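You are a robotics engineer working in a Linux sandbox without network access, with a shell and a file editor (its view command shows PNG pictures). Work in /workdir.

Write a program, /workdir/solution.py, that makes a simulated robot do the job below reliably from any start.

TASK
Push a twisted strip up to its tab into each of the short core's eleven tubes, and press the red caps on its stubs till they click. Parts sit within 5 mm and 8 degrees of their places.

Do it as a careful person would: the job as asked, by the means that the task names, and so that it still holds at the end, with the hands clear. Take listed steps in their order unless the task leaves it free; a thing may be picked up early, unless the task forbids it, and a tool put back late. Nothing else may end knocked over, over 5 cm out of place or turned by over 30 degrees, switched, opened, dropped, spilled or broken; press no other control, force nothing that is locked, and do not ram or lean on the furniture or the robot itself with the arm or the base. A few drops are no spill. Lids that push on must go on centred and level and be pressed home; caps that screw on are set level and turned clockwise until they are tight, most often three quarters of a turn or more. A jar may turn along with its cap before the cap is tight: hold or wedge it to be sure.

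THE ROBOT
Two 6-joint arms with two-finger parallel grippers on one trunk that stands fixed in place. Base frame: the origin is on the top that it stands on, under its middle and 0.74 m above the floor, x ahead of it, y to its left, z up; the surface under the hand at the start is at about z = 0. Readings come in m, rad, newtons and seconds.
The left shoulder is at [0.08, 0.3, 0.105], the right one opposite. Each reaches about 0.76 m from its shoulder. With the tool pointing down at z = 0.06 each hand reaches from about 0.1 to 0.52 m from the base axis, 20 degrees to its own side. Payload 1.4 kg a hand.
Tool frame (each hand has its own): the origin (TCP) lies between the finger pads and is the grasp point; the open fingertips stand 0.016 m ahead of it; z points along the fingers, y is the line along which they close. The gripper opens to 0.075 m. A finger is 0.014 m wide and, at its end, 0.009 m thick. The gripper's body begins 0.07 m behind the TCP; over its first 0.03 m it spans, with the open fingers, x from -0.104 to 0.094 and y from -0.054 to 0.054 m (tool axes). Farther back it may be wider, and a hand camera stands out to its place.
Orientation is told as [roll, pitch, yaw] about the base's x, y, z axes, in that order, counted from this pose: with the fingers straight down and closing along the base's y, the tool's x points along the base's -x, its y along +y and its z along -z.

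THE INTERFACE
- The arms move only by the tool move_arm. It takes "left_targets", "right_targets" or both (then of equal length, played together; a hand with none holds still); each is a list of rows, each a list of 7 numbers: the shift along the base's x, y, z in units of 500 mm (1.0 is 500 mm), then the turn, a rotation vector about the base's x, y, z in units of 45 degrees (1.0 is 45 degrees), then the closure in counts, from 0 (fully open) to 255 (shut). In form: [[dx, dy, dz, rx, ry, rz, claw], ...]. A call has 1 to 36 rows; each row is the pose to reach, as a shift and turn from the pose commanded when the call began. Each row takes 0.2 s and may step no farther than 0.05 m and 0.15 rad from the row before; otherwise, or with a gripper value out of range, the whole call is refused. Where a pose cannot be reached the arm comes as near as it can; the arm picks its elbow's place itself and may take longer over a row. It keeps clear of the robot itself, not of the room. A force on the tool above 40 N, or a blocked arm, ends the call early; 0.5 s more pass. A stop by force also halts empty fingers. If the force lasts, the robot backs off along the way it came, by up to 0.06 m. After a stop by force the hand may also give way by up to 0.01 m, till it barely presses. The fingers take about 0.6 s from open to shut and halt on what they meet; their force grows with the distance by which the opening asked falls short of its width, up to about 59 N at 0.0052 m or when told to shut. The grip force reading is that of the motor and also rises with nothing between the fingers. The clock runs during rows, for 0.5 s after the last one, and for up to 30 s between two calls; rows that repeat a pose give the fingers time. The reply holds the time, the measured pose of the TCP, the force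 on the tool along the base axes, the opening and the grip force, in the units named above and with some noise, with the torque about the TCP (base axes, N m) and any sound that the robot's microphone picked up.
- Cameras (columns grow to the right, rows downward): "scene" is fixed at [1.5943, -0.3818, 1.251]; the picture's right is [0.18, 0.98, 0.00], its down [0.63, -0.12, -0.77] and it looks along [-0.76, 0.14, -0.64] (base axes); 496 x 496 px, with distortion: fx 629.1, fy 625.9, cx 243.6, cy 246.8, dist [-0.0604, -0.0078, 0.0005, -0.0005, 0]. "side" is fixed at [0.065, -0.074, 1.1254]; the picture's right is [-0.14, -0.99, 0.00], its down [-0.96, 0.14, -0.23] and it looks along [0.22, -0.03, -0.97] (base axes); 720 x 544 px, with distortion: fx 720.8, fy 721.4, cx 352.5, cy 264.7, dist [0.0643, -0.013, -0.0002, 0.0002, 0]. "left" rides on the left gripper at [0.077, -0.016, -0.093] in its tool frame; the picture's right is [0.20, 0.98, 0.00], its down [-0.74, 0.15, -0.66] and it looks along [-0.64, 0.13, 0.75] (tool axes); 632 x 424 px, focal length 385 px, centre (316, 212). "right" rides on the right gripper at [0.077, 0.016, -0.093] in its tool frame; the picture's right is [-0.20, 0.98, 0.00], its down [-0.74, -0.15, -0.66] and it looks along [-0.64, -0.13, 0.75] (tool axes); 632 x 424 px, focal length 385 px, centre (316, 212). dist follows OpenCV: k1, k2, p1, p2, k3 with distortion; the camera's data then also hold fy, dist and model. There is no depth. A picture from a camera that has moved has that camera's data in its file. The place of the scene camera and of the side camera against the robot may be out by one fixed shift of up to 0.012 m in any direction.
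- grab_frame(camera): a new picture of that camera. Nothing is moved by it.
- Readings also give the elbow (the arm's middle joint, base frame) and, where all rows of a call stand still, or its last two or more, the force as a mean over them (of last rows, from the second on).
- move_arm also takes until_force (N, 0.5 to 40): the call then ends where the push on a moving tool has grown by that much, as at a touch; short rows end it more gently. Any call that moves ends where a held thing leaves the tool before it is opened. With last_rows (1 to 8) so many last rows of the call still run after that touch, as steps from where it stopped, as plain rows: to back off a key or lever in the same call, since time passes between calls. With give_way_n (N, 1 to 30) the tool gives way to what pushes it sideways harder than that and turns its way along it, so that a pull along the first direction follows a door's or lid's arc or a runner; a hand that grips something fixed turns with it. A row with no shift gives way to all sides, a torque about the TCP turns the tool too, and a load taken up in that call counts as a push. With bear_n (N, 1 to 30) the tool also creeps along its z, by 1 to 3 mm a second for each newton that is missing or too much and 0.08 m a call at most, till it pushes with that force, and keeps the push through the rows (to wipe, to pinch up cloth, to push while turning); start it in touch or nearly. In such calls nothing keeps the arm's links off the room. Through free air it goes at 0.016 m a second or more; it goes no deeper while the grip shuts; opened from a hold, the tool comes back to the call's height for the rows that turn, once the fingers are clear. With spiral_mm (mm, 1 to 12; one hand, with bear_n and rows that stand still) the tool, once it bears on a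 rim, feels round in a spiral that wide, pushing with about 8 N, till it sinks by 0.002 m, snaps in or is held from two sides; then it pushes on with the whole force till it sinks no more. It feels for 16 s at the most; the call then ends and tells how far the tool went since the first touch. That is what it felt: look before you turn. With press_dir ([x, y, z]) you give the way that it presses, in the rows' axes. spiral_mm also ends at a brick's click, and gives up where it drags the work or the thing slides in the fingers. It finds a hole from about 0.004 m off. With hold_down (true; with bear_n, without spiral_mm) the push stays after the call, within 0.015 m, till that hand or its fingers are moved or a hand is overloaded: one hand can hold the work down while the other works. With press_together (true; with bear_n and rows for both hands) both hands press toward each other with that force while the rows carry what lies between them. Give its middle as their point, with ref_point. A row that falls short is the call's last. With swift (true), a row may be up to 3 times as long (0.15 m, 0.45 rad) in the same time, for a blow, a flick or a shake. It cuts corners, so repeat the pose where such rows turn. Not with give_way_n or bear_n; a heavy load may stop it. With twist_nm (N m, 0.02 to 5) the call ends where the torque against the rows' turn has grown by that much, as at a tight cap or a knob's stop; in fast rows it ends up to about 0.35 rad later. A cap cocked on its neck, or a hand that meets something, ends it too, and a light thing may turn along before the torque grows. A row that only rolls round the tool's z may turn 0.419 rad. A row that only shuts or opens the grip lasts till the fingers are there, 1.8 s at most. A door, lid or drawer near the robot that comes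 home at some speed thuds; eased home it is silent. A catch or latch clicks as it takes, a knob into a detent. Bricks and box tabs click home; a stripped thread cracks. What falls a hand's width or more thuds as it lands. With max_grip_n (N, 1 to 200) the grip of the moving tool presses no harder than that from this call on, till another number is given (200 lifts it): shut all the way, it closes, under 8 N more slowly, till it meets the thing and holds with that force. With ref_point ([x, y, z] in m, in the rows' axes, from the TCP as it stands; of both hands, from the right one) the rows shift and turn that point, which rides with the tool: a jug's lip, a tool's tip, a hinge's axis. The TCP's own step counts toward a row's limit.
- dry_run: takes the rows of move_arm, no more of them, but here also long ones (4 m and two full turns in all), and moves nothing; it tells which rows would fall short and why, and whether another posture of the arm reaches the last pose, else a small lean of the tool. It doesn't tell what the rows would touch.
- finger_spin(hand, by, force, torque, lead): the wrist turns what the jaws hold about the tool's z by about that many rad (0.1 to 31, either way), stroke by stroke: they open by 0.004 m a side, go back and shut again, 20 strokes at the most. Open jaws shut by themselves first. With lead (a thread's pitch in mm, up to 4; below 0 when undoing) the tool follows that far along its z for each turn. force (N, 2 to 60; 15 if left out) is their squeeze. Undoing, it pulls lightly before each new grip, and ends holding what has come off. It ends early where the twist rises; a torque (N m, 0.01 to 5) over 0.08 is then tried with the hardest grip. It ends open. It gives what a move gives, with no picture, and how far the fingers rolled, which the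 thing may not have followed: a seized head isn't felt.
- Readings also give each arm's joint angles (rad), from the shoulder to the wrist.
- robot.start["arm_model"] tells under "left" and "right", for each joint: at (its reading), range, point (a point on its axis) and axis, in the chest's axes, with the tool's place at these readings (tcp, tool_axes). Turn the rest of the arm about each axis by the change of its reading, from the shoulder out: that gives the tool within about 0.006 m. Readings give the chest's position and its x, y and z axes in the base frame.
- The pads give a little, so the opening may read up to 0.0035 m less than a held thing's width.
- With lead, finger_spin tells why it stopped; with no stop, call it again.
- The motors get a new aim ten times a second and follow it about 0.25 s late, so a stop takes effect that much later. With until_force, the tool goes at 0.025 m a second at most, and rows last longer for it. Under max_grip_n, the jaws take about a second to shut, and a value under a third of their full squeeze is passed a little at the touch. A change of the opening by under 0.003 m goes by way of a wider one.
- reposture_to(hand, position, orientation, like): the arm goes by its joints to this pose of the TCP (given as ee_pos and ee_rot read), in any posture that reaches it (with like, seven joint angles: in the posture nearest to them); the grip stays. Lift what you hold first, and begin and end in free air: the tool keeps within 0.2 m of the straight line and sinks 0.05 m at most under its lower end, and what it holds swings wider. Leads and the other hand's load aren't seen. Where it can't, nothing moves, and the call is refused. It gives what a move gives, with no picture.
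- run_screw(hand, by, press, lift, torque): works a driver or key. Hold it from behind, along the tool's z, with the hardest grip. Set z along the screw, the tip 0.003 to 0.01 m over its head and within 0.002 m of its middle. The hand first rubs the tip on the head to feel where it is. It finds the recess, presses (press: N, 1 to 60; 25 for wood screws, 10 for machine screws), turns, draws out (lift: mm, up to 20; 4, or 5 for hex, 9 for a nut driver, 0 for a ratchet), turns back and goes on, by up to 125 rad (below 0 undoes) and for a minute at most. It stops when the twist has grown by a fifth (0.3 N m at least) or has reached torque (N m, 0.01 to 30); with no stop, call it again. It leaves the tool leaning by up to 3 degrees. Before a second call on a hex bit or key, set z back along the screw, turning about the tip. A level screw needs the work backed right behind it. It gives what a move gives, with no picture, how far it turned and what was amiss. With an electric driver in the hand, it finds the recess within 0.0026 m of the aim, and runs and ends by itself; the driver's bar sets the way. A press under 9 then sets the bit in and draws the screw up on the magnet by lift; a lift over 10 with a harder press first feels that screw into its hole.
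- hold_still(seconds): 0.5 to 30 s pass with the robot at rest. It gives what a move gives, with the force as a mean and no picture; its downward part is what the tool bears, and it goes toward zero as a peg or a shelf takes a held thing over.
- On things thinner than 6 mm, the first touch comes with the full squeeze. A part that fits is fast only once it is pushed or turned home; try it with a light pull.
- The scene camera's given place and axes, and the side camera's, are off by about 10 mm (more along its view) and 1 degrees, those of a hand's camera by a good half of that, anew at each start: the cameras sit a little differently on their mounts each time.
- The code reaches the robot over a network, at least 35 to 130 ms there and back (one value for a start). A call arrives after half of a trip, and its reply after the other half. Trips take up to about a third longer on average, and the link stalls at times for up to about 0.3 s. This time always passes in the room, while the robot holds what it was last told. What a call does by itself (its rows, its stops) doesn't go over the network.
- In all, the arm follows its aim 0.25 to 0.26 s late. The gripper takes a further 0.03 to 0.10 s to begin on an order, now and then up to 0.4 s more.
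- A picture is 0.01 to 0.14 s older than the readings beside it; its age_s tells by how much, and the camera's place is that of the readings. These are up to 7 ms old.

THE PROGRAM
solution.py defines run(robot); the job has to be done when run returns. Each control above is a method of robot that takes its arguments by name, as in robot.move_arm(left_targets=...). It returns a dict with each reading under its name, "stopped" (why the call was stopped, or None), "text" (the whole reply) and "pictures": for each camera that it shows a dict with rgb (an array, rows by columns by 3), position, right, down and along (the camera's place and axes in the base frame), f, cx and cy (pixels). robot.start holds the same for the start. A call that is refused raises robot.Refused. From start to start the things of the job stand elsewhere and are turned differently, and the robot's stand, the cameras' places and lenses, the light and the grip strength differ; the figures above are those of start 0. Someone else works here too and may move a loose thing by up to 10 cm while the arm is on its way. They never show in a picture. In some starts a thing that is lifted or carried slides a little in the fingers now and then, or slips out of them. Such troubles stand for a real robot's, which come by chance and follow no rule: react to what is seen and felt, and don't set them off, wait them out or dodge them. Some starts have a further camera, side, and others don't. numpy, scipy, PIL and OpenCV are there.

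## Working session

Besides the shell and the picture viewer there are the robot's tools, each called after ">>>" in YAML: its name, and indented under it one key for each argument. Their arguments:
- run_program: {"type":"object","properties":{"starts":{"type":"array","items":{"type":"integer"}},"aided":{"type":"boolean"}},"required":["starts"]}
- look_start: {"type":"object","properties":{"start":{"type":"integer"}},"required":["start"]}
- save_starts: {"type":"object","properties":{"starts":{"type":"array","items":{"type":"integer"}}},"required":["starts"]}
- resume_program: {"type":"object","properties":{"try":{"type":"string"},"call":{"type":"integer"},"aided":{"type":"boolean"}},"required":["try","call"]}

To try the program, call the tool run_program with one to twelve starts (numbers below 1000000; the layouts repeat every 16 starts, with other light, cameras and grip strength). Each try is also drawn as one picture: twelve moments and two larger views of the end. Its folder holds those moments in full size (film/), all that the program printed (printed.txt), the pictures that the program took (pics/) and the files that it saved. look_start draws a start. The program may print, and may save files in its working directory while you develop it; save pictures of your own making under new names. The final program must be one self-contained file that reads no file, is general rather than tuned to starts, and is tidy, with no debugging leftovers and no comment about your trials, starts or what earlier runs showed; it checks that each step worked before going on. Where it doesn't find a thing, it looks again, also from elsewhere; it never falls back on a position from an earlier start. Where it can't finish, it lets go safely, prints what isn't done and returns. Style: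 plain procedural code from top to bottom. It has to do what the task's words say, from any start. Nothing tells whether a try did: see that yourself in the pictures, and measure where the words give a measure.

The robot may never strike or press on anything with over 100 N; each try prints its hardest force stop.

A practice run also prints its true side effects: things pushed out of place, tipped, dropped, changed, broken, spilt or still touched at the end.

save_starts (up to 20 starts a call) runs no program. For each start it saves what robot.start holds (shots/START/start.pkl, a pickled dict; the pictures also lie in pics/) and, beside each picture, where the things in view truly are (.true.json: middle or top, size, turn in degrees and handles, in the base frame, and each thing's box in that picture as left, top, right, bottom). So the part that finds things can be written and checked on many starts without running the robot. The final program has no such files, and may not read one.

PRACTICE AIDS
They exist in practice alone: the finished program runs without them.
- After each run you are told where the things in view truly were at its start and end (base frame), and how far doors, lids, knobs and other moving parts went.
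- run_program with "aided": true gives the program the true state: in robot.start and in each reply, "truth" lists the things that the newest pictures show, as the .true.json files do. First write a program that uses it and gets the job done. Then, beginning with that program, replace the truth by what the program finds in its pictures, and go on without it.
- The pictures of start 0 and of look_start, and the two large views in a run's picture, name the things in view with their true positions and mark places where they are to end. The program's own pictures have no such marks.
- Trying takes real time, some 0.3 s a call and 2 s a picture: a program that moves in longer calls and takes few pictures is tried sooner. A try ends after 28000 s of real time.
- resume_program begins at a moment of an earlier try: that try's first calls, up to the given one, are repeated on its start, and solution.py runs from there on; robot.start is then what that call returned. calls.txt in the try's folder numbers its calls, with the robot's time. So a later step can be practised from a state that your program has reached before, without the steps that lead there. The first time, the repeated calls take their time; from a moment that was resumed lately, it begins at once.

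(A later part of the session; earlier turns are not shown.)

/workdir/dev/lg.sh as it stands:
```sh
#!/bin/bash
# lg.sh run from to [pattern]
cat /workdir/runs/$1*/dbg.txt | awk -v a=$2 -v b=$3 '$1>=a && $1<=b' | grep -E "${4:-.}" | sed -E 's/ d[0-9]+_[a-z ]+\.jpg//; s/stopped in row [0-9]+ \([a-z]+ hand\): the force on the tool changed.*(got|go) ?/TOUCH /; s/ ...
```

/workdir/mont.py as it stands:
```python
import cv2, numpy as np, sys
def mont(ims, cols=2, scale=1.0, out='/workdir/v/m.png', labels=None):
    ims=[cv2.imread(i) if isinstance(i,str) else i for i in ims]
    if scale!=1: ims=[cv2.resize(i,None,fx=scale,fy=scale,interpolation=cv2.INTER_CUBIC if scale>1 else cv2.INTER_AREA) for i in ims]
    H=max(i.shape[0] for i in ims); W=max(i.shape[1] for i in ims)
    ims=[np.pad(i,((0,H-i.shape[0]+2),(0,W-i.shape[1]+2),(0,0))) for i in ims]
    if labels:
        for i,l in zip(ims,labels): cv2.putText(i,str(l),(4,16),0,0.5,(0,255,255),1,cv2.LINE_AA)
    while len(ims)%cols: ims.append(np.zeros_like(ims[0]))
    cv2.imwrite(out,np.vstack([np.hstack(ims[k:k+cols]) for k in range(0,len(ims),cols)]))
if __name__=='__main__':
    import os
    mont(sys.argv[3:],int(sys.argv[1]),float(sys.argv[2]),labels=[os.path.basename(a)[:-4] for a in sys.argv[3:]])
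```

```bash
cd /workdir/dev; W=150 ./lg.sh 019_start28 85 183 "tab held|squared|>>"; W=150 ./lg.sh 019_start28 803 895 "tab held|squared|>>"; W=150 ./lg.sh 019_start28 995 1100 "tab|squared|>>" | head -40
```

```text
92 tab held True 0.0008 [0.012,-0.141,-0.014,0.25,-0.055,0.04] 
93 squared True [-14.3, -0.4, 18.0] [15.2,0.9,-6.3,0.3,4.0,0.7] 
101 tab held True 0.0006 [-0.769,-0.021,0.424,-0.008,0.329,-0.099] 
102 squared True [-15.8, 0.2, 17.0] [15.2,1.1,-6.6,0.0,4.1,0.8] 
115 tab held True 0.001 [-0.084,0.057,0.492,-0.043,0.095,-0.04] 
116 squared True [-13.6, 0.7, 15.5] [8.7,1.0,-4.4,0.1,2.5,0.6] 
127 tab held True 0.0011 [-0.12,-0.438,-0.139,0.038,0.024,0.311] 
128 squared True [-13.3, 0.7, 16.1] [9.4,1.1,-5.3,0.7,2.7,0.6] 
137 tab held True 0.001 [0.191,0.148,0.677,-0.079,-0.204,-0.142] 
138 squared True [-13.3, 0.2, 14.2] [8.9,1.3,-4.2,0.0,2.6,0.6] 
152 tab held True 0.0006 [-0.5,-1.0,-0.0,0.0,0.2,-0.1] 
153 squared True [-14.3, -1.2, 17.5] [9.4,1.1,-4.5,0.3,2.4,0.6] 
165 tab held True 0.0009 [0.139,0.154,-0.522,0.164,0.139,-0.225] 
166 squared True [-14.2, -0.4, 17.0] [9.9,1.0,-4.3,0.2,2.4,0.6] 
174 tab held True 0.0006 [0.185,0.116,0.186,0.056,-0.068,-0.176] 
175 squared True [-12.6, -0.8, 15.9] [9.1,1.1,-5.0,0.2,2.6,0.6] 
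810 tab held True 0.0007 [-1.0,-1.0,-0.6,0.1,-0.2,0.0] 
811 squared True [-4.5, 3.0, 4.8] [0.5,-0.0,-3.0,0.1,0.7,0.1] 
819 tab held True 0.0008 [0.017,-0.221,0.312,-0.164,0.132,-0.181] 
820 squared True [-4.8, 1.8, 2.0] [2.2,0.6,-1.2,-0.2,0.7,0.1] 
833 tab held True 0.0007 [1.2,-0.0,1.2,-0.1,0.1,0.1] 
834 squared True [-4.8, 2.6, 6.2] [3.1,0.7,-0.7,0.4,1.0,0.2] 
845 tab held True 0.0007 [0.64,-0.198,0.389,0.167,-0.058,-0.006] 
846 squared True [-7.4, 1.9, 4.8] [2.2,0.2,-1.1,0.0,0.9,0.4] 
855 tab held True 0.0006 [0.259,-0.935,0.02,0.016,-0.146,-0.129] 
856 squared True [-5.9, 1.7, 2.3] [1.6,0.7,-1.3,-0.4,0.5,0.1] 
866 tab held True 0.001 [0.682,-0.415,0.352,0.198,0.071,0.039] 
867 squared True [-4.8, 2.0, 0.2] [2.0,-0.2,-1.2,0.0,1.0,0.1] 
878 tab held True 0.0007 [0.429,-0.713,0.225,0.233,0.1,-0.077] 
879 squared True [-6.5, 1.5, 4.8] [2.2,-0.2,-1.2,0.2,0.7,0.0] 
890 tab held True 0.0006 [0.562,-0.512,0.384,0.084,0.02,-0.044] 
891 squared True [-4.7, 1.6, 0.1] [1.4,0.6,-1.7,0.1,0.8,0.0] 
995 tab True 0.8101 [0.6,0.7,-1.5,-0.3,-0.0,-0.0] [(0.409, 0.043, 0)]
997 tab True 0.7689 [-12.2,2.1,-1.5,-0.1,-0.0,-0.1] [(0.398, 0.043, 178)]
1002 tab held True 0.001 [-0.129,0.013,0.41,-0.121,0.007,0.123] 
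1003 squared True [-13.0, 0.6, 15.7] [9.2,1.2,-5.0,0.5,2.7,0.8] 
1007 tab True 0.8271 [-11.7,2.1,-1.5,-3.4,-0.0,-0.1] [(0.398, 0.043, 177)]
1014 tab held True 0.0007 [0.157,-0.199,-0.606,0.077,-0.145,-0.066] 
1015 squared True [-6.9, -0.4, 7.8] [0.131,0.429,-0.844,-0.061,0.123,-0.001] 
1019 tab True 0.6715 [0.6,1.0,-1.5,-0.1,-0.0,-0.1] [(0.409, 0.043, 180)]
1021 tab True 0.8637 [0.2,0.7,-1.4,0.6,-0.0,0.0] [(0.409, 0.043, 180)]
1023 tab True 0.88 [-0.2,1.4,-1.5,-0.3,-0.0,-0.0] [(0.408, 0.043, 0)]
1025 tab True 0.7587 [-1.3,1.4,-1.5,-0.2,-0.0,-0.0] [(0.407, 0.043, 0)]
1027 tab True 0.8507 [-0.3,0.2,-1.5,-0.3,-0.0,-0.0] [(0.408, 0.043, 0)]
1030 tab True 0.8652 [-0.1,0.2,-1.5,-0.0,-0.0,-0.0] [(0.409, 0.043, 0)]
1032 tab True 0.8469 [-1.7,0.2,-1.4,0.1,-0.0,-0.1] [(0.407, 0.043, 0)]
1034 tab True 0.9028 [0.2,1.3,-1.4,-7.0,-0.0,-0.0] [(0.409, 0.043, 7)]
1040 tab held True 0.0007 [-0.077,-0.209,-0.227,0.218,-0.27,-0.032] 
1041 squared True [-7.1, 2.6, 7.8] [-0.236,-0.012,0.05,-0.163,-0.237,0.149] 
1045 tab True 0.773 [0.3,1.3,-1.4,-0.0,-0.0,-0.0] [(0.409, 0.043, 0)]
1047 tab True 0.9213 [-1.7,0.2,-1.4,0.1,-0.0,-0.0] [(0.407, 0.043, 0)]
1050 tab True 0.6698 [-1.6,0.1,-1.5,0.4,-0.0,-0.0] [(0.407, 0.043, 0)]
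1052 tab True 0.9447 [-1.7,0.5,-1.3,0.3,0.0,0.0] [(0.407, 0.043, 0)]
1054 tab True 0.6928 [-1.0,-0.6,-1.4,0.6,-0.0,-0.0] [(0.408, 0.043, 180)]
1056 tab True 0.9339 [-0.8,-0.1,-1.3,-0.0,0.0,-0.0] [(0.408, 0.043, 180)]
1058 tab True 0.4577 [-3.3,1.3,-1.3,-2.0,0.0,0.0] [(0.405, 0.043, 0)]
1060 tab True 0.8975 [-3.4,1.2,-1.3,-0.0,0.0,-0.0] [(0.405, 0.043, 0)]
1062 tab True 0.6573 [-0.1,0.5,-1.5,0.5,-0.0,0.0] [(0.409, 0.043, 0)]
1064 tab True 0.8133 [0.2,0.7,-1.4,0.2,-0.0,-0.0] [(0.409, 0.043, 0)]
1085   >> heard: snap
```

```bash
cd /workdir/dev; sed -n 1,215p p3_strip.py
```

```text
# ---------------------------------------------------------------- strips
# A strip's frame lies in its middle, with x toward the tip and z across the tab.

TIP, TAB_END, SHOULDER, TWIST_START, HALF_TURN = 0.071, -0.071, -0.049, -0.045, 0.040
HALF_WIDTH, HALF_TAB, HALF_THICK, HALF_TAB_THICK = 0.009, 0.012, 0.0007, 0.001
TAPER_START, HALF_TIP = 0.063, 0.006
LEFT_HANDED = 1.0


def twist(x):
    return LEFT_HANDED * np.pi * np.maximum(x - TWIST_START, 0) / HALF_TURN


def half_width(x):
    return np.where(x < SHOULDER, HALF_TAB, np.interp(x, (TAPER_START, TIP), (HALF_WIDTH, HALF_TIP)))


def strip_point(x, across):
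    """The point at x along a strip and at -1 to 1 across it."""
    r = across * half_width(x)
    return np.stack([x + 0 * r, r * np.sin(twist(x)), r * np.cos(twist(x))], -1)


def strip_edges():
    """Points on a strip's rim: place, direction, the way out of the sheet, the sheet's normal."""
    xs = np.r_[np.arange(-0.069, -0.050, 0.002), np.arange(-0.047, 0.0705, 0.002)]
    X, along, out = [], [], []
    for side in (1, -1):
        X.append(strip_point(xs, side))
        along.append(unit(strip_point(xs + 1e-4, side) - X[-1]))
        out.append(unit(X[-1] * (0, 1, 1)))
    for x, across, way in ((TAB_END, np.linspace(-0.85, 0.85, 11), -EX),
                           (SHOULDER - 1e-6, np.array([-0.88, 0.88]), EX),
                           (TIP, np.array([-0.5, 0, 0.5]), EX)):
        X.append(strip_point(np.full(len(across), x), across))
        along.append(0 * X[-1] + unit(strip_point(np.array(x), 1) * (0, 1, 1)))
        out.append(0 * X[-1] + way)
    X, along, out = np.vstack(X), np.vstack(along), np.vstack(out)
    return X, along, out, unit(np.cross(along, out))


STRIP_EDGES = strip_edges()
HATCHING = strip_point(np.linspace(TAB_END, TIP, 700), (-1.0) ** np.arange(700))
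STRIP_SHAPE = np.vstack([strip_point(np.linspace(TAB_END, TIP, 27), s) for s in (1, 0, -1)])


def draw_strip(view, T, canvas):
    uv = np.round(np.clip(project(view, HATCHING, T), -999, 1999) * 8).astype(np.int32)
    return cv2.polylines(canvas, [uv], False, 1, shift=3)


def add_colours(view):
    """Balance the colours on the green mat, and tell for each pixel how much bare metal it shows."""
    rgb = view["rgb"] + 1
    tint = np.log(rgb[..., ::2] / rgb[..., 1:2])
    green = (tint[..., 0] < -0.17) & (tint.sum(2) < -0.3) & (rgb[..., 1] > 35) & (view["free"] > 0)
    tints = W["tints"][view["hand"]]
    if green.sum() > 5000:
        tints.append(np.median(tint[green], 0))
    white = np.exp(np.median(tints, 0) + (0.33, 0.075)) if tints else (1, 1)
    r, g, b = rgb[..., 0] / np.float32(white[0]), rgb[..., 1], rgb[..., 2] / np.float32(white[1])
    metal = np.minimum.reduce([(r - 0.72 * g) / 0.28, (b - 0.78 * g) / 0.22, (g - 0.6 * r) / 0.4, g])
    view["metal"] = np.maximum(metal, 0)
    view["pure"] = view["metal"] / g
    view["red"] = np.clip((r - 1.4 * np.maximum(g, b)) / (r + 10), 0, 1)
    view["redness"], view["yellow"] = r - 1.5 * g + 0.5 * b, (r + g) / 2 - b


def measure_strip(view, T, reach):
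    X, along, out, normal = STRIP_EDGES
    eye = unit(apply(inv(T), view["T"][:3, 3]) - X)
    thick = np.where(X[:, :1] < SHOULDER, HALF_TAB_THICK, HALF_THICK)
    X = np.vstack([X + thick * normal, X - thick * normal])
    along, out, eye = np.tile(along, (2, 1)), np.tile(out, (2, 1)), np.tile(eye, (2, 1))
    normal = np.vstack([normal, -normal])
    rim_seen, face_seen = np.sum(out * eye, 1), np.sum(normal * eye, 1)
    uv, n = edge_normals(view, T, X, along, out + normal)
    covered = sample(draw_strip(view, T, np.zeros(view["grey"].shape, np.uint8)), uv + 1.8 * n) > 0
    outline = (rim_seen > 0) != (face_seen > 0)
    use = (outline & ~covered | (rim_seen > 0.8)) & (sample(view["free"], uv) > 0.99) & ~in_core(apply(T, X))
    miss, strength = find_edges(-view["metal"], uv[use], n[use], reach)
    return X[use], n[use], miss, np.clip((strength - 3) / 12, 0, 1)


def strip_support(view, T):
    """Millimetres of this strip's outline that the picture bears out, and that it could show."""
    X, _, miss, weight = measure_strip(view, T, 1.5)
    return 2 * np.sum(weight * np.exp(-(miss / 0.9) ** 2)), 2 * len(X)


def strip_guesses(view, skip):
    """Likely poses, from blobs of metal that line up like a strip's lobes."""
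    pure = np.where(view["free"] > 0, np.where(skip, 0, np.clip(2.5 * view["pure"] - 1, -1, 1)), 0)
    pure = pure.astype(np.float32)
    lobe = 0.007 * view["f"] / view["T"][2, 3]
    bright = np.clip(view["metal"] / (np.median(view["grey"]) + 10), 0, 1) * (pure > 0)
    blobs = cv2.GaussianBlur(bright, (0, 0), 0.45 * lobe) - cv2.GaussianBlur(bright, (0, 0), 1.6 * lobe)
    peaks = (blobs == cv2.dilate(blobs, np.ones((int(2 * lobe) | 1,) * 2))) & (blobs > 0.12)
    rows, cols = np.nonzero(peaks)
    order = np.argsort(-blobs[rows, cols])[:40]
    yaw, roll = (g.ravel() for g in np.meshgrid(np.arange(72) * 5 * DEG, np.arange(6) * 30 * DEG))
    xs = np.arange(-0.068, 0.069, 0.004)
    guesses = []
    for uv in np.c_[cols, rows][order]:
        best = []
        for z in (0.009, 0.028):
            spot = on_plane(view, uv, z)
            if not on_mat(spot):
                continue
            axis = np.c_[np.cos(yaw), np.sin(yaw), 0 * yaw]
            side = unit(np.cross(view["T"][:3, 3] - spot, axis))
            tab = np.cos(roll)[:, None] * np.cross(axis, side) + np.sin(roll)[:, None] * side
            R = np.stack([axis, np.cross(tab, axis), tab], 2)
            lobe_x = wrap(TWIST_START + HALF_TURN * (0.5 - LEFT_HANDED * roll / np.pi) - 0.01, HALF_TURN) + 0.01
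            middle = spot - lobe_x[:, None] * axis
            spine = middle[:, None] + xs[:, None] * axis[:, None]
            rim = np.einsum("hij,xj->hxi", R, strip_point(xs, 1))
            wide = abs(np.einsum("hxi,hi->hx", rim, side))[..., None]
            margin = (wide + 0.0035) * side[:, None]
            inside = sum(sample(pure, project(view, spine + s * rim)) for s in (-0.5, 0.5))
            outside = sum(sample(pure, project(view, spine + s * margin)) for s in (-1, 1))
            score = np.sum((inside + 0.6) * (0.15 + wide[..., 0] / 0.009) - 0.5 * (outside + 2), 1) / len(xs)
            best += [(score[k], pose(R[k], middle[k])) for k in np.argsort(-score)[:1]]
        if best and max(b[0] for b in best) > 0.05:
            guesses.append(max(best, key=lambda b: b[0]))
    return [g[1] for g in sorted(guesses, key=lambda g: -g[0])]


def spread(T, along, across, up, roll, tilt, yaw):
    """A strip's covariance from spreads (m, degrees) that are told as for a strip lying level."""
    side = unit(np.cross(EZ, T[:3, 0]))
    R = np.kron(np.eye(2), T[:3, :3].T @ np.c_[T[:3, 0], side, np.cross(T[:3, 0], side)])
    return R @ np.diag(np.array([along, across, up, roll * DEG, tilt * DEG, yaw * DEG]) ** 2) @ R.T


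def look_alikes(T):
    """Poses that put the lobes in the same places: slid along the screw, and end for end."""
    flipped = nudge(T, (0, 0, 0, 0, 0, np.pi))
    flipped = nudge(flipped, (0, 0, 0, -2 * twist(0.0), 0, 0))
    return [nudge(S, (d, 0, 0, -LEFT_HANDED * np.pi * d / HALF_TURN, 0, 0))
            for S, shifts in ((T, (-0.04, -0.02, -0.01, 0.01, 0.02, 0.04)), (flipped, np.arange(-0.02, 0.061, 0.01)))
            for d in shifts]


def fit_strip(views, T, rough=True):
    """The best pose near T, whichever end is the tab; with its support and information."""
    def fitted(S, reaches):
        S, info, _ = fit_outline(views, S, measure_strip, spread(S, 0.004, 0.004, 0.006, 20, 5, 5), reaches)
        return sum(strip_support(v, S)[0] for v in views), S, info

    best = fitted(T, (7, 5, 4, 3, 2, 1.5) if rough else (4, 3, 2, 1.5))
    for _ in range(2):
        rivals = sorted(look_alikes(best[1]), key=lambda S: -sum(strip_support(v, S)[0] for v in views))
        rival = max((fitted(S, (4, 3, 2, 1.5)) for S in rivals[:3]), key=lambda r: r[0])
        if rival[0] <= best[0] + 2:
            break
        best = rival
    return best


def on_mat(p):
    x, y, _ = apply(inv(core_pose()), p)
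    return -0.34 < x < 0.22 and abs(y) < 0.61 and not (-0.002 < x < 0.2 and abs(y) < 0.175)


def in_core(X):
    Y = apply(inv(core_pose()), X)
    return (Y[:, 0] > -0.002) & (Y[:, 0] < 0.13) & (abs(Y[:, 1]) < 0.16)


def measure_tab(view, T, reach):
    """Edges of a tab in a tube. Its faces mirror the room, so any change of colour counts."""
    eye = apply(inv(T), view["T"][:3, 3]) - (TAB_END, 0, 0)
    X, along = tab_edges(np.sign(eye[1]))
    uv, n = edge_normals(view, T, X, along, unit(X - X.mean(0)))
    use = sample(view["free"], uv) > 0.99
    miss, strength = find_edges(view["rgb"], uv[use], n[use], reach)
    return X[use], n[use], miss, np.clip((strength - 2) / 5, 0, 1)


def tab_edges(near):
    """Points and directions on a tab's top and rear edges, and on the lower one of its near side."""
    xs, zs = np.linspace(TAB_END + 0.001, SHOULDER - 0.002, 12), np.linspace(-0.9, 0.9, 12) * HALF_TAB
    lines = [(np.c_[xs, 0 * xs + y, 0 * xs + z], EX) for y, z in ((1, 1), (-1, 1), (near, -1))]
    lines += [(np.c_[0 * zs + TAB_END, 0 * zs + y, zs / HALF_TAB], EZ) for y in (1, -1)]
    lines += [(np.array([(TAB_END, y, z) for y in (-0.4, 0, 0.4) for z in (1, -1)]), EY)]
    X = np.vstack([p for p, _ in lines]) * (1, HALF_TAB_THICK, HALF_TAB)
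    return X, np.vstack([0 * p + d for p, d in lines])


def find_tab(view, tube):
    """The pose of the strip in a tube, and the share of its tab's edges that the picture bears out."""
    gx, gy = (cv2.Sobel(view["rgb"], -1, *d, scale=1 / 8) * view["free"][..., None] for d in ((1, 0), (0, 1)))
    contrast = np.dstack([np.sum(a * b, 2) for a, b in ((gx, gx), (gx, 2 * gy), (gy, gy))])
    home, (rim, way, _, normal) = in_tube(tube, 0), STRIP_EDGES
    eye, neck = apply(inv(home), view["T"][:3, 3]), (rim[:, 0] > SHOULDER) & (rim[:, 0] < 0)
    shifts = np.array(list(itertools.product(np.arange(2, -48, -1), np.arange(-2, 2.1, 0.67), (-1.4,)))) / 1000
    best = []
    for roll in np.arange(-90, 90, 3) * DEG:
        R = rot(EX * roll)
        X, along = tab_edges(np.sign(eye @ R[:, 1]))
        X = np.vstack([X] + [rim[neck] + s * HALF_THICK * normal[neck] for s in (1, -1)]) @ R.T
        n = edge_normals(view, home, X, np.vstack([along, way[neck], way[neck]]) @ R.T, EY + EZ)[1]
        Y = X + shifts[:, None]
        across = np.sum(sample(contrast, project(view, Y, home)) * (n[:, [0, 0, 1]] * n[:, [0, 1, 1]]), 2)
        score = np.sum((np.clip(across, 0, 144) ** 0.25 - 1.3) * ((Y[..., 0] < SHOULDER - 0.001) | (X[:, 0] < SHOULDER)), 1)
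        best.append((score.max(), nudge(home, np.r_[shifts[score.argmax()], roll, 0, 0])))
    W["dbg"] = best  #DBG
    T = max(best, key=lambda b: b[0])[1]
    cov = np.diag([0.001, 0.0006, 0.0004, 3 * DEG, 0.2 * DEG, 0.3 * DEG]) ** 2
    T = fit_outline([view], T, measure_tab, cov, (1.5, 1.5, 1.5))[0]
    _, _, miss, weight = measure_tab(view, T, 1.5)
    return T, np.sum(weight * (abs(miss) < 0.8)) / len(along)
```

```bash
cd /workdir/dev; W=150 ./lg.sh 019_start28 53 67 ; W=150 ./lg.sh 019_start28 183 228 | grep -v "^[0-9]* sim";  W=150 ./lg.sh 019_start28 621 628;  W=150 ./lg.sh 019_start28 895 952
```

```text
53   strip [0.21,-0.315,0.011] -75.13 -46.33 238 True 
53   strip [0.362,-0.242,0.03] -0.3824 -0.5888 227 True 
53   strip [0.362,-0.276,0.03] -0.2427 -0.7013 235 True 
53   strip [0.362,-0.209,0.03] -0.5991 -0.8836 237 True 
53   strip [0.344,-0.379,0.011] -48.96 19.73 141 True 
53   strip [0.284,-0.05,0.009] -124.8 47.08 209 True 
53   strip [0.218,0.33,0.009] 141.1 -88.58 216 False 
53   strip [0.245,0.187,0.018] -176.9 -32.21 247 True 
53   strip [0.262,0.463,0.011] 176.2 -33.71 260 True 
53   strip [0.352,0.364,0.018] 103.5 -1.021 226 True 
53   strip [0.462,0.412,0.01] 78.51 -83.89 266 False 
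53   cap [0.283,0.101,0.01] False 
53 sim 151.5 real 180 cpu 52
53 sim 151.5 real 180 cpu 52
53 chose 0 left [0.245,0.187,0.018] -176.9 -32.21 True 
55 close True 264.9 [0.246,0.187,0.019] -177.2 -32.41
55 plan 0.000601 (-0.063, -24, 15, -1, 0.007, 0.018, -8) True 
58 down -1.28 [0.879,-0.209,0.036] [1.0, -0.4, 1.2] 
59 at grasp [1.1,0.1,2.1,-0.4,-0.1,-0.3] 
60 shut 0.0011 58 True [0.7,-0.1,2.1,-0.4,-0.1,-0.3] 
64 down -0.4171 [0.375,-0.308,0.0] [-1.8, 0.1, 12.8] 
65 laid [0.236,0.13,0.01] 35.03 6.221e-12 0.0011 
67 sim 180.4 real 208 cpu 55
67 chose 0 left [0.284,-0.05,0.009] -124.8 47.08 False 
183 tab True 0.5841 [-12.1,2.1,-1.4,-0.3,-0.0,-0.1] [(0.398, 0.043, 178)]
183 chose 1 left [0.236,0.13,0.01] 35.03 6.221e-12 False 
186 close True 184 [0.236,0.131,0.011] 34.19 0.1914
186 plan -0.0005406 (-0.063, 0, 5, 1, 0.007, 0.014, 0) False 
189 down -0.5746 [0.051,-0.512,0.007] [0.7, 0.2, 7.0] 
190 at grasp [0.289,-0.451,0.451,-0.059,0.041,0.175] 
191 shut 0.0023 58.4 True [0.287,0.63,0.45,-0.067,-0.072,0.173] 
196 grip True 143 218 [-1.5,-1.4,5.1,-1.0,3.2,-4.1] [-0.088,-0.196,0.146]
196 off 141.6 6.407 10.95 
199 grip True 154 228 [-1.7,-1.3,5.1,-1.4,2.8,-4.3] [-0.095,-0.201,0.148]
199 off 134.3 0.5957 1.226 
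202 grip True 81 152 [-0.9,-0.2,4.4,-0.3,5.0,-1.6] [-0.135,-0.208,0.152]
202 enter None True 95.25 2.906 12.19 [-0.7, 0.3, -1.8] 
204 grip True 151 222 [-1.3,-1.3,4.7,-0.9,2.5,-4.2] [-0.092,-0.201,0.148]
204 off 137.9 0.6423 0.4736 
208 grip True 75 146 [-0.3,0.0,3.6,-0.1,5.3,-0.9] [-0.136,-0.209,0.153]
208 enter None True 93.84 3.147 14.79 [-2.6, -0.4, -2.1] 
210 grip True 146 220 [-1.0,-1.2,4.8,-1.0,2.7,-4.1] [-0.091,-0.201,0.149]
210 off 138.6 0.4072 1.084 
214 grip True 90 158 [-1.6,-0.3,4.6,0.3,4.9,-1.7] [-0.133,-0.208,0.152]
214 enter None True 97.33 2.859 11.58 [-1.1, 1.7, -0.5] 
216 grip True 151 226 [-1.4,-1.4,4.5,-1.2,2.6,-4.2] [-0.094,-0.201,0.148]
216 off 135.9 0.1562 0.9848 
219 grip True 81 152 [-1.0,-0.3,3.7,1.4,4.7,-1.4] [-0.134,-0.209,0.152]
219 enter None True 96.02 2.919 12.72 [-0.8, -0.4, -1.4] 
220 give up True [0.216,0.16,0.047] 
225   >> TOUCH 
225 down 4.4 [-0.634,0.314,0.0] [-0.1, 1.1, 0.4] 
226 laid [0.256,0.003,0.01] -37.12 1.224 0.0024 
228 chose 1 left [0.262,0.463,0.011] 176.2 -33.71 True 
621 tab True 0.8783 [0.1,-0.2,-1.4,0.5,-0.0,0.0] [(0.409, 0.043, 0)]
621 sim 992.1 real 1099 cpu 152
621 chose 7 left [0.46,0.413,0.009] 77.87 -89.32 True 
623 close True 211.5 [0.462,0.411,0.009] 77.48 89.56
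623 plan -9.58e-05 (0.015, 0, 5, 1, 0.007, 0.027, 90) True 
627   >> TOUCH 
627 down 9.347 [-0.606,-0.234,-0.0] [-1.7, -0.4, 0.7] 
628 sim 1004.2 real 1113 cpu 155
628 chose 7 left [0.216,0.33,0.009] 141.2 89.76 True 
895 tab True 0.868 [-3.7,1.3,-1.4,0.1,-0.0,-0.0] [(0.405, 0.043, 0)]
895 sim 1395.9 real 1568 cpu 196
895 chose 10 left [0.461,0.411,0.009] 77.51 89.47 True 
897 close True 212.4 [0.463,0.41,0.009] 77.23 89.72
897 plan -0.0004239 (-0.025, 0, 5, -1, 0.007, 0.02, 90) True 
900   >> TOUCH 
900 down 8.3 [-0.965,0.988,0.001] [-1.1, -0.9, 0.9] 
901 sim 1417.8 real 1590 cpu 203
901 chose 10 left [0.463,0.41,0.009] 77.23 89.72 True 
903 close True 208.7 [0.462,0.411,0.009] 77.47 89.57
903 plan -0.0002628 (0.015, 0, 5, 1, 0.007, 0.027, 90) True 
907   >> TOUCH 
907 down 8.237 [-1.5,-0.7,-0.0] [-1.2, -0.4, 0.6] 
908 sim 1437.3 real 1609 cpu 211
908 chose 10 left [0.462,0.411,0.009] 77.47 89.57 True 
910 close True 216.9 [0.462,0.41,0.009] 77.37 89.99
910 plan -0.0006095 (0.015, 0, 5, 1, 0.007, 0.027, 90) True 
913   >> TOUCH 
913 down 8.485 [0.346,-0.57,-0.001] [-0.4, 0.7, 2.2] 
914 sim 1450.8 real 1627 cpu 218
914 chose 10 left [0.462,0.41,0.009] 77.37 89.99 True 
916 close True 221.2 [0.462,0.41,0.009] 77.3 -87.12
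916 plan -0.0008241 (0.016, 0, 35, 1, 0.003, 0.027, -87) True 
919   >> TOUCH 
919 down 6.769 [0.195,0.523,0.001] [-0.5, -0.8, 1.6] 
920 at grasp [-4.8,-0.2,-5.3,-0.1,0.3,-0.2] 
921 shut 0.0027 58.7 True [-9.5,-12.6,-6.2,2.3,-0.4,-2.8] 
928   >> TOUCH 
928 down 12.73 [2.3,-1.3,0.0] [-0.8, -0.5, 0.3] 
928 give up True [0.203,0.073,0.03] 
936   >> TOUCH 
936 down 12.6 [1.5,0.3,0.0] [-1.9, 2.0, -0.8] 
937   >> TOUCH 
951 sim 1583.6 real 1849 cpu 303
951 chose 10 right [0.256,-0.023,0.01] 11.02 72.41 False 
```

```bash
cd /workdir/runs/019_start28; grep -E "^(627|900|919|225|928|73|239) +>>" dbg.txt | cut -c1-330; sed -n 625,629p calls.txt | cut -c1-200; cd /workdir; python mont.py 2 0.55 runs/019_start28/d0623_close.jpg runs/019_start28/d0196_grip.jpg runs/019_start28/d0199_grip.jpg runs/019_start28/d0202_grip.jpg
```

```text
73   >> stopped in row 4 (left hand): the force on the tool changed by as much as was asked; the commanded pose now lies on the row's line, as far along as the tool got
225   >> stopped in row 5 (left hand): the force on the tool changed by as much as was asked; the commanded pose now lies on the row's line, as far along as the tool got
239   >> stopped in row 5 (left hand): the force on the tool changed by as much as was asked; the commanded pose now lies on the row's line, as far along as the tool got
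627   >> stopped in row 4 (left hand): the force on the tool changed by as much as was asked; the commanded pose now lies on the row's line, as far along as the tool got
900   >> stopped in row 5 (left hand): the force on the tool changed by as much as was asked; the commanded pose now lies on the row's line, as far along as the tool got
919   >> stopped in row 5 (left hand): the force on the tool changed by as much as was asked; the commanded pose now lies on the row's line, as far along as the tool got
928   >> stopped in row 3 (left hand): the force on the tool changed by as much as was asked; the commanded pose now lies on the row's line, as far along as the tool got
625 1000.7 s move_arm
626 1001.4 s move_arm
627 1003.0 s move_arm
628 1004.2 s move_arm
629 1011.4 s move_arm
```

View /workdir/v/m.png

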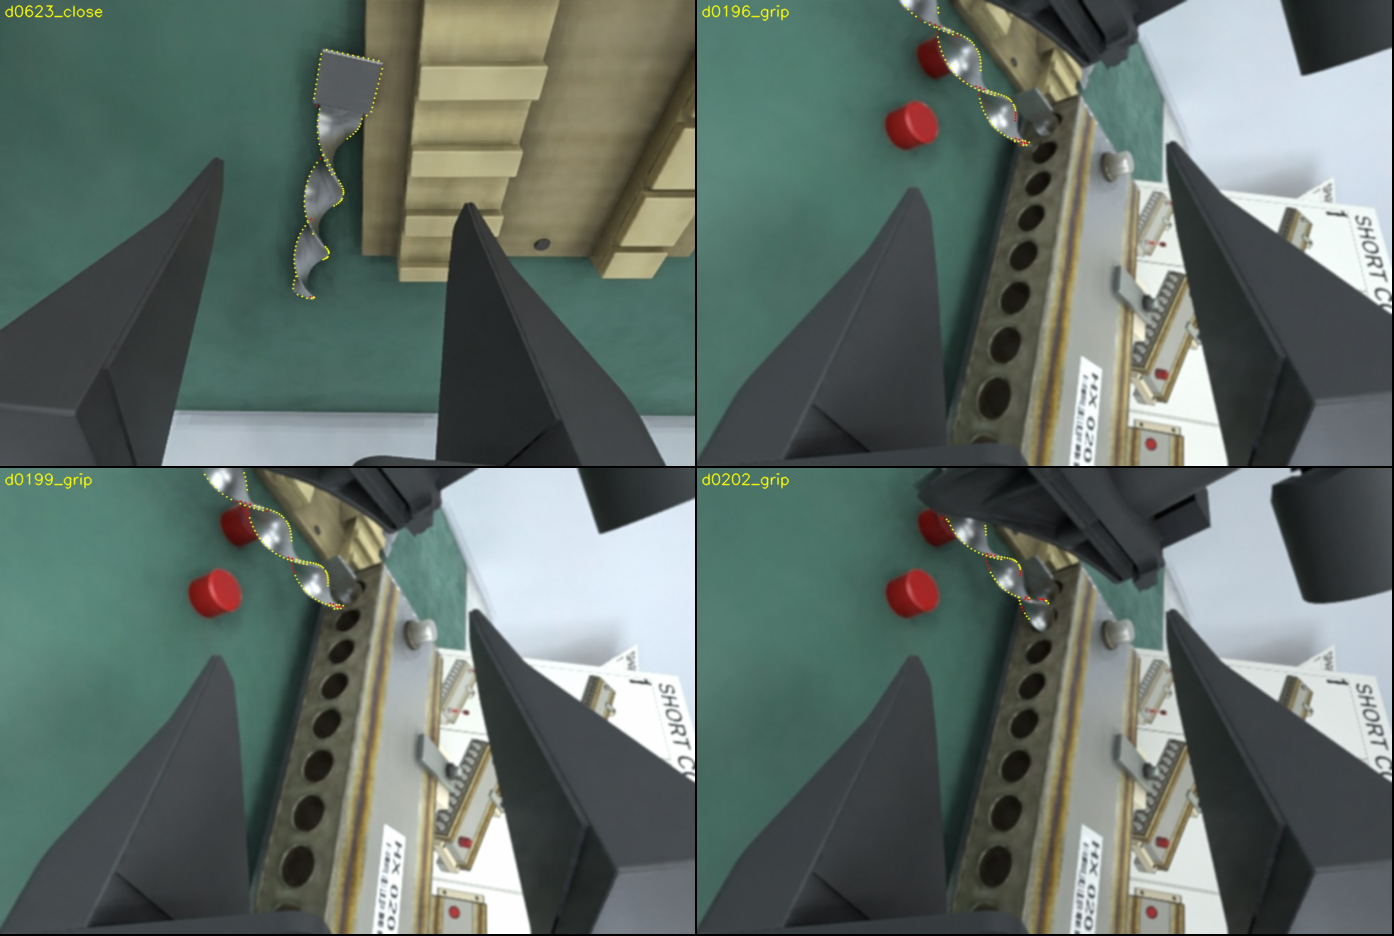

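```bash
cd /workdir/dev; for s in 16 19 28 29; do echo == $s; awk '/stopped in row/{t=$1; r=$6} $2=="down"{ if (t==$1) printf "%s:T%s(%.1f)%s ", $1,r,$3,$NF; }' ../runs/019_start$s/dbg.txt; echo; awk '/stopped in row/{t=$1} $2=="down"{ if (t!=$1) printf "%.1f/%s ", $3,$NF; }' ../runs/019_start$s/dbg.txt | tr -d ']'; echo; W=110 ./lg.sh 019_start$s 0 2000 " enter " | awk '$7>4 || $4!="True" || $3!="None"'; done
```

```text
== 16
424:T5(5.5)1.8] 495:T4(11.4)1.3] 502:T4(11.9)0.6] 
0.3/3.8 0.4/10.1 1.3/8.1 0.2/5.4 1.6/8.3 1.0/10.1 1.4/10.8 -0.9/-0.3 2.1/10.5 0.8/4.2 0.7/5.6 0.9/5.9 0.4/5.6 0.4/0.7 -0.3/6.1 -0.2/0.4 0.4/-0.1 
== 19
61:T[-0.07,(-0.4)3.9] 236:T[-0.07,(4.6)1.7] 506:T[-0.07,(4.0)2.9] 532:T[-0.07,(4.5)2.2] 564:T[-0.07,(3.5)2.5] 570:T[-0.07,(7.4)0.3] 642:T[-0.07,(6.2)1.2] 654:T[-0.07,(7.3)4.6] 712:T[-0.07,(4.2)2.6] 744:T[-0.07,(5.9)3.1] 936:T[-0.07,(6.7)4.8] 
-1.7/0.9 1.4/12.4 -0.5/1.0 0.4/6.5 -4.1/0.4 0.9/10.1 -0.5/0.5 2.4/9.4 -2.0/-0.2 0.4/9.0 1.1/8.7 1.3/10.4 2.7/10.3 0.4/7.4 -2.3/5.2 1.5/5.5 
== 28
73:T4(4.5)2.7] 225:T5(4.4)0.4] 239:T5(5.9)3.7] 627:T4(9.3)0.7] 640:T5(4.4)1.5] 713:T5(1.9)1.2] 780:T5(9.2)0.2] 900:T5(8.3)0.9] 907:T4(8.2)0.6] 913:T4(8.5)2.2] 919:T5(6.8)1.6] 928:T3(12.7)0.3] 936:T5(12.6)-0.8] 956:T5(3.5)2.8] 
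-1.3/1.2 -0.4/12.8 -0.6/7.0 2.4/12.2 0.9/6.9 1.1/8.9 2.0/12.4 1.1/7.2 -0.1/5.1 -0.7/7.0 -0.5/7.7 1.8/14.4 1.5/15.2 1.6/11.3 -0.2/2.9 -1.0/0.3 0.4/8.0 -0.1/0.4 -1.1/-0.2 1.0/7.0 
202 enter None True 95.25 2.906 12.19 [-0.7, 0.3, -1.8] 
208 enter None True 93.84 3.147 14.79 [-2.6, -0.4, -2.1] 
214 enter None True 97.33 2.859 11.58 [-1.1, 1.7, -0.5] 
219 enter None True 96.02 2.919 12.72 [-0.8, -0.4, -1.4] 
802 enter None True 94.33 2.06 4.77 [-1.1, 1.8, -0.5] 
== 29
212:T4(5.8)1.7] 268:T5(4.7)0.3] 298:T4(4.8)3.9] 586:T4(2.0)0.2] 662:T5(3.2)2.9] 680:T5(0.7)2.2] 688:T4(3.1)2.0] 715:T5(-0.1)1.5] 723:T5(2.5)3.1] 732:T5(1.1)4.6] 748:T5(6.7)3.6] 765:T5(1.9)2.2] 775:T5(2.3)2.3] 781:T5(1.3)2.3] 893:T5(3.5)0.9] 900:T5(3.7)2.0] 909:T4(2.8)2.6] 
-0.5/2.5 7.4/0.9 -0.3/8.5 -0.9/-1.0 0.4/5.8 -0.4/0.3 2.6/14.3 1.0/10.0 1.9/7.1 0.1/3.1 -0.5/1.5 1.6/11.7 1.0/8.2 0.6/6.9 1.1/14.0 0.1/6.5 1.3/10.3 2.7/14.0 1.2/0.2 0.4/8.7 1.6/10.4 1.4/6.9 2.6/13.2 2.1/13.4 1.5/12.2 -1.0/8.5 0.8/14.7 
```

```bash
cd /workdir/dev; for s in 16 19 29; do echo == $s; W=120 ./lg.sh 019_start$s 0 2000 "chose|plan|give up|shut|>>" | grep -v "head pan.*]$" | grep -v TOUCH | awk '$2=="chose"{printf "\n%s %s%s",$1,$3,substr($4,1,1); if($NF=="True") printf "*"} $2=="plan"{printf " %s%s%s%s%s%s%s",$4,$5,$6,$7,$8,$9,$10} $2=="shut"{printf " %s %s",$3,$5} $2=="give"{printf " GIVEUP@%s %s",$1,$4} $2==">>"{printf " [%s %s %s %s]",$1,$3,$4,$5}' | head -n $([ $s = 29 ] && echo 13 || echo 40); echo; done
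```

```text
== 16

52 0l (-0.063,-8,15,1,0.005,0.035,90) 0.0002 False
63 0l (-0.063,8,15,1,0.003,0.035,-83) 0.0218 True
98 1r (-0.063,8,5,1,0.003,0.029,38) 0.0008 True
160 2r (-0.063,0,15,1,0.007,0.014,0) 0.0012 True
215 3r (-0.063,8,25,1,0.001,0.029,39) 0.0008 True
261 4r (-0.063,0,15,1,0.001,0.014,-1) 0.0009 True
313 5r (-0.063,0,15,1,0.001,0.014,-1) 0.0007 True
362 6r (-0.063,0,15,1,0.003,0.015,-2) 0.001 True
418 7r (-0.063,24,5,1,0.001,0.023,23) 0.0009 True
483 8l* (-0.063,-16,5,1,0.001,0.03,42) 0.0011 True GIVEUP@495 True
515 8r (-0.063,0,15,1,0.007,0.014,1) 0.0007 True
585 9l* (-0.063,16,15,-1,0.001,0.027,33) 0.0008 True
602 9r (-0.063,0,15,1,0.007,0.014,0) 0.0011 True
668 10r (-0.063,8,5,1,0.001,0.031,-44) 0.0011 True
804 cap0 (20,30,0.046)False 0.0227 True [826 heard: snap ]
831 cap1 (10,-15,0.046)False 0 False
840 cap1
842 cap1 (10,30,0.046)False 0.0228 True [865 heard: snap ]
== 19

49 0l* (0.006,0,15,-1,0.005,0.027,47) 0.0078 True
64 0l (-0.063,24,15,1,0.001,0.023,22) 0.0009 True
122 1l (-0.063,0,15,1,0.001,0.014,0) 0.0009 True
160 2l (-0.063,0,5,1,0.007,0.031,46) 0.0012 True [192 left OOR: row]
225 3l
228 3r (-0.063,0,5,1,0.001,0.016,-6) 0.002 True GIVEUP@245 True
252 3r (-0.063,0,15,1,0.001,0.015,-3) 0.001 True
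330 4r (-0.063,0,15,1,0.007,0.015,-2) 0.0008 True
439 5l (-0.063,16,5,1,0.001,0.027,32) 0.0008 True
474 6l* (0.05,40,15,1,0.007,0.027,69) 0.0085 True
491 6r* (-0.02,-8,15,1,0.003,0.027,-67) 0.0056 True
509 6l* (0.015,0,5,1,0.007,0.027,90) 0.008 True
525 6l (-0.063,16,15,1,0.003,0.03,41) 0.0005 True
559 7l* (-0.063,24,15,1,0.001,0.028,34) 0.0009 True
573 7r (-0.063,0,15,1,0.007,0.014,0) 0.0009 True
630 8r* (-0.063,0,15,-1,0.007,0.015,-3) 0.001 True
645 8r
649 8r (-0.063,16,5,1,0.003,0.026,31) 0.0008 True
706 9r (-0.063,0,5,1,0.005,0.034,-73) 0.0217 True
737 10r (-0.063,16,25,1,0.005,0.021,-16) 0.0007 True
899 cap0 (40,-60,0.046)False 0.0226 True [921 head pan, tilt:]
927 cap1 (30,0,0.046)False 0.0225 True [952 head pan, tilt:]
== 29

52 capN* (40,0,0.046)True 0.0226 True [66 right OOR: row]
69 0l (-0.063,0,15,1,0.003,0.014,1) 0.0009 True
118 1l (-0.063,0,15,1,0.001,0.014,0) 0.0008 True
163 2r (-0.063,8,15,1,0.001,0.032,50) 0.0009 True
206 3r (-0.063,-16,15,1,0.001,0.026,-31) 0.0011 True
254 4l* (0.052,0,15,-1,0.007,0.02,76) 0.0077 True
271 4r (-0.063,0,15,1,0.007,0.034,74) 0.0218 True [282 the held thing] GIVEUP@282 False
293 4r (-0.063,-16,15,1,0.001,0.027,-32) 0.0006 True
349 5l* (-0.063,-16,15,1,0.003,0.035,88) 0.0226 True
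367 5r (-0.063,0,5,1,0.007,0.035,87) 0.0226 True
412 6l* (-0.063,0,5,1,0.003,0.014,0) 0.0009 True
433 6r (-0.063,0,15,1,0.007,0.015,-2) 0.0009 True [463 right OOR: row]
```

```bash
cd /workdir/dev; W=200 ./lg.sh 019_start19 185 252 | grep -v "head pan, tilt: [^|]*$" | grep -v "sim " | cut -c1-170; W=170 ./lg.sh 019_start29 270 296| grep -v "sim "; W=170 ./lg.sh 019_start16 829 843| grep -v "sim "; grep -h -E "^(66|463|624) +>>" ../runs/019_start29/dbg.txt | cut -c1-220
```

```text
190 tab held True 0.0007 [-0.656,-0.722,-0.526,0.186,-0.019,0.197] 
191 squared True [-13.3, 2.4, 12.6] [11.8,1.1,-7.8,-0.0,3.4,1.2] 
195 tab True 0.7589 [-18.3,2.0,-1.4,-0.6,-0.0,-0.0] [(0.392, 0.043, 178)]
201 tab held True 0.0009 [0.053,-0.318,0.729,0.152,0.056,-0.079] 
202 squared True [-0.5, -0.7, 0.0] [0.0,0.4,-1.2,-0.3,0.3,0.4] 
206 tab True 0.8816 [0.1,0.0,-1.4,8.1,-0.0,-0.0] [(0.409, 0.043, 171)]
210 tab held True 0.0009 [0.409,-0.298,0.633,-0.184,-0.231,0.055] 
211 squared True [-0.3, 0.0, -0.4] [-0.983,0.063,0.789,-0.247,0.005,0.139] 
215 tab True 0.9102 [0.2,0.8,-1.4,-5.2,-0.0,-0.1] [(0.409, 0.043, 175)]
220 tab held True 0.0008 [-0.233,0.46,0.369,-0.181,-0.153,-0.18] 
221 squared True [-3.5, 1.3, 2.3] [-0.87,0.887,0.89,0.021,0.321,0.152] 
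225 tab True 0.9004 [0.5,0.9,-1.5,-0.2,-0.0,-0.1] [(0.409, 0.043, 180)]
225 chose 3 left [0.338,-0.109,0.01] -91.43 -24.78 False 
228 scan False 0 [0.338,-0.109,0.01] -91.43 -24.78
228 chose 3 right [0.226,-0.135,0.01] -62.37 2.692 False 
231 close True 197.7 [0.229,-0.139,0.002] -61.78 -5.632
231 plan 0 (-0.063, 0, 5, 1, 0.001, 0.016, -6) False 
236   >> head pan, tilt: [-0.07, 1.018] | TOUCH 
236 down 4.555 [-0.559,-0.085,-0.002] [0.2, -1.1, 1.7] 
237 at grasp [-1.2,1.3,-4.4,0.4,0.1,0.0] 
238 shut 0.002 55.9 True [-1.2,1.2,-4.8,0.4,0.1,0.0] 
243 grip True 111 252 [-6.6,-2.3,8.2,-2.3,2.6,-2.7] [-0.052,0.229,0.099]
245 grip True 111 248 [-7.5,-1.8,7.6,-0.8,2.1,-2.3] [-0.068,0.276,0.111]
245 give up True [0.21,0.004,0.057] 
249 down -4.137 [-0.354,-0.481,0.0] [-0.2, 0.2, 0.4] 
250 laid [0.241,-0.067,0.01] 15.05 2.417e-13 0.0016 
252 chose 3 right [0.367,-0.272,0.03] 0.2288 -18.65 False 
271 chose 4 right [0.185,-0.098,0.007] 21.11 76.15 False 
274 close True 206.9 [0.186,-0.095,0.009] 19.03 74.03
274 plan 0.0004761 (-0.063, 0, 15, 1, 0.007, 0.034, 74) False 
278 down 2.645 [-0.142,0.682,-0.001] [-1.5, 0.4, 14.3] 
279 at grasp [-0.6,-0.0,-3.3,-0.5,-0.2,0.2] 
280 shut 0.0218 56.2 True [-1.6,1.0,-4.1,-0.2,-0.3,0.1] 
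282   >> the held thing left the tool
282 give up False [0.197,-0.125,0.084] 
293 chose 4 right [0.233,-0.144,0.01] 5.798 -45.46 False 
295 close True 208.3 [0.237,-0.145,0.009] 5.607 -47.93
295 plan -0.0008379 (-0.063, -16, 15, 1, 0.001, 0.027, -32) False 
831 cap seen 1 [0.101,-0.006,0.231,0.058,-0.036,0.0] [([0.166, -0.22, 0.01], 0), ([0.415, 0.03, 0.081], 0)]
831 chose cap 1 right [0.163,-0.223,0.01] False 
833 scan True 1.01 [0.165,-0.224,0.01] 0.0004056 0.1383
833 plan -0.0002618 (10, -15, 0.046) False 
836 down -0.2204 [1.2,1.1,0.0] [-0.1, -0.6, 0.4] 
837 at grasp [-0.317,-0.104,-0.647,0.007,-0.067,-0.055] 
838 shut 0 43.7 False [-0.535,-0.25,-0.505,0.126,0.047,-0.058] 
840 chose cap 1 right [0.165,-0.224,0.01] False 
842 scan False 0 [0.165,-0.224,0.01] 0.0004056 0.1383
842 chose cap 1 right [0.182,-0.154,0.01] False 
66   >> right hand out of reach, approached as far as the arm can: row 4 (row 4: the arm would meet the robot's body; short by 0.006 m and 0.0 rad)
463   >> right hand out of reach, approached as far as the arm can: row 1 (row 1: the arm can't take that pose from this posture; short by 0.0 m and 0.052 rad)
624   >> right hand out of reach, approached as far as the arm can: row 1 (row 1: the arm can't take that pose from this posture; short by 0.0 m and 0.052 rad)
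```

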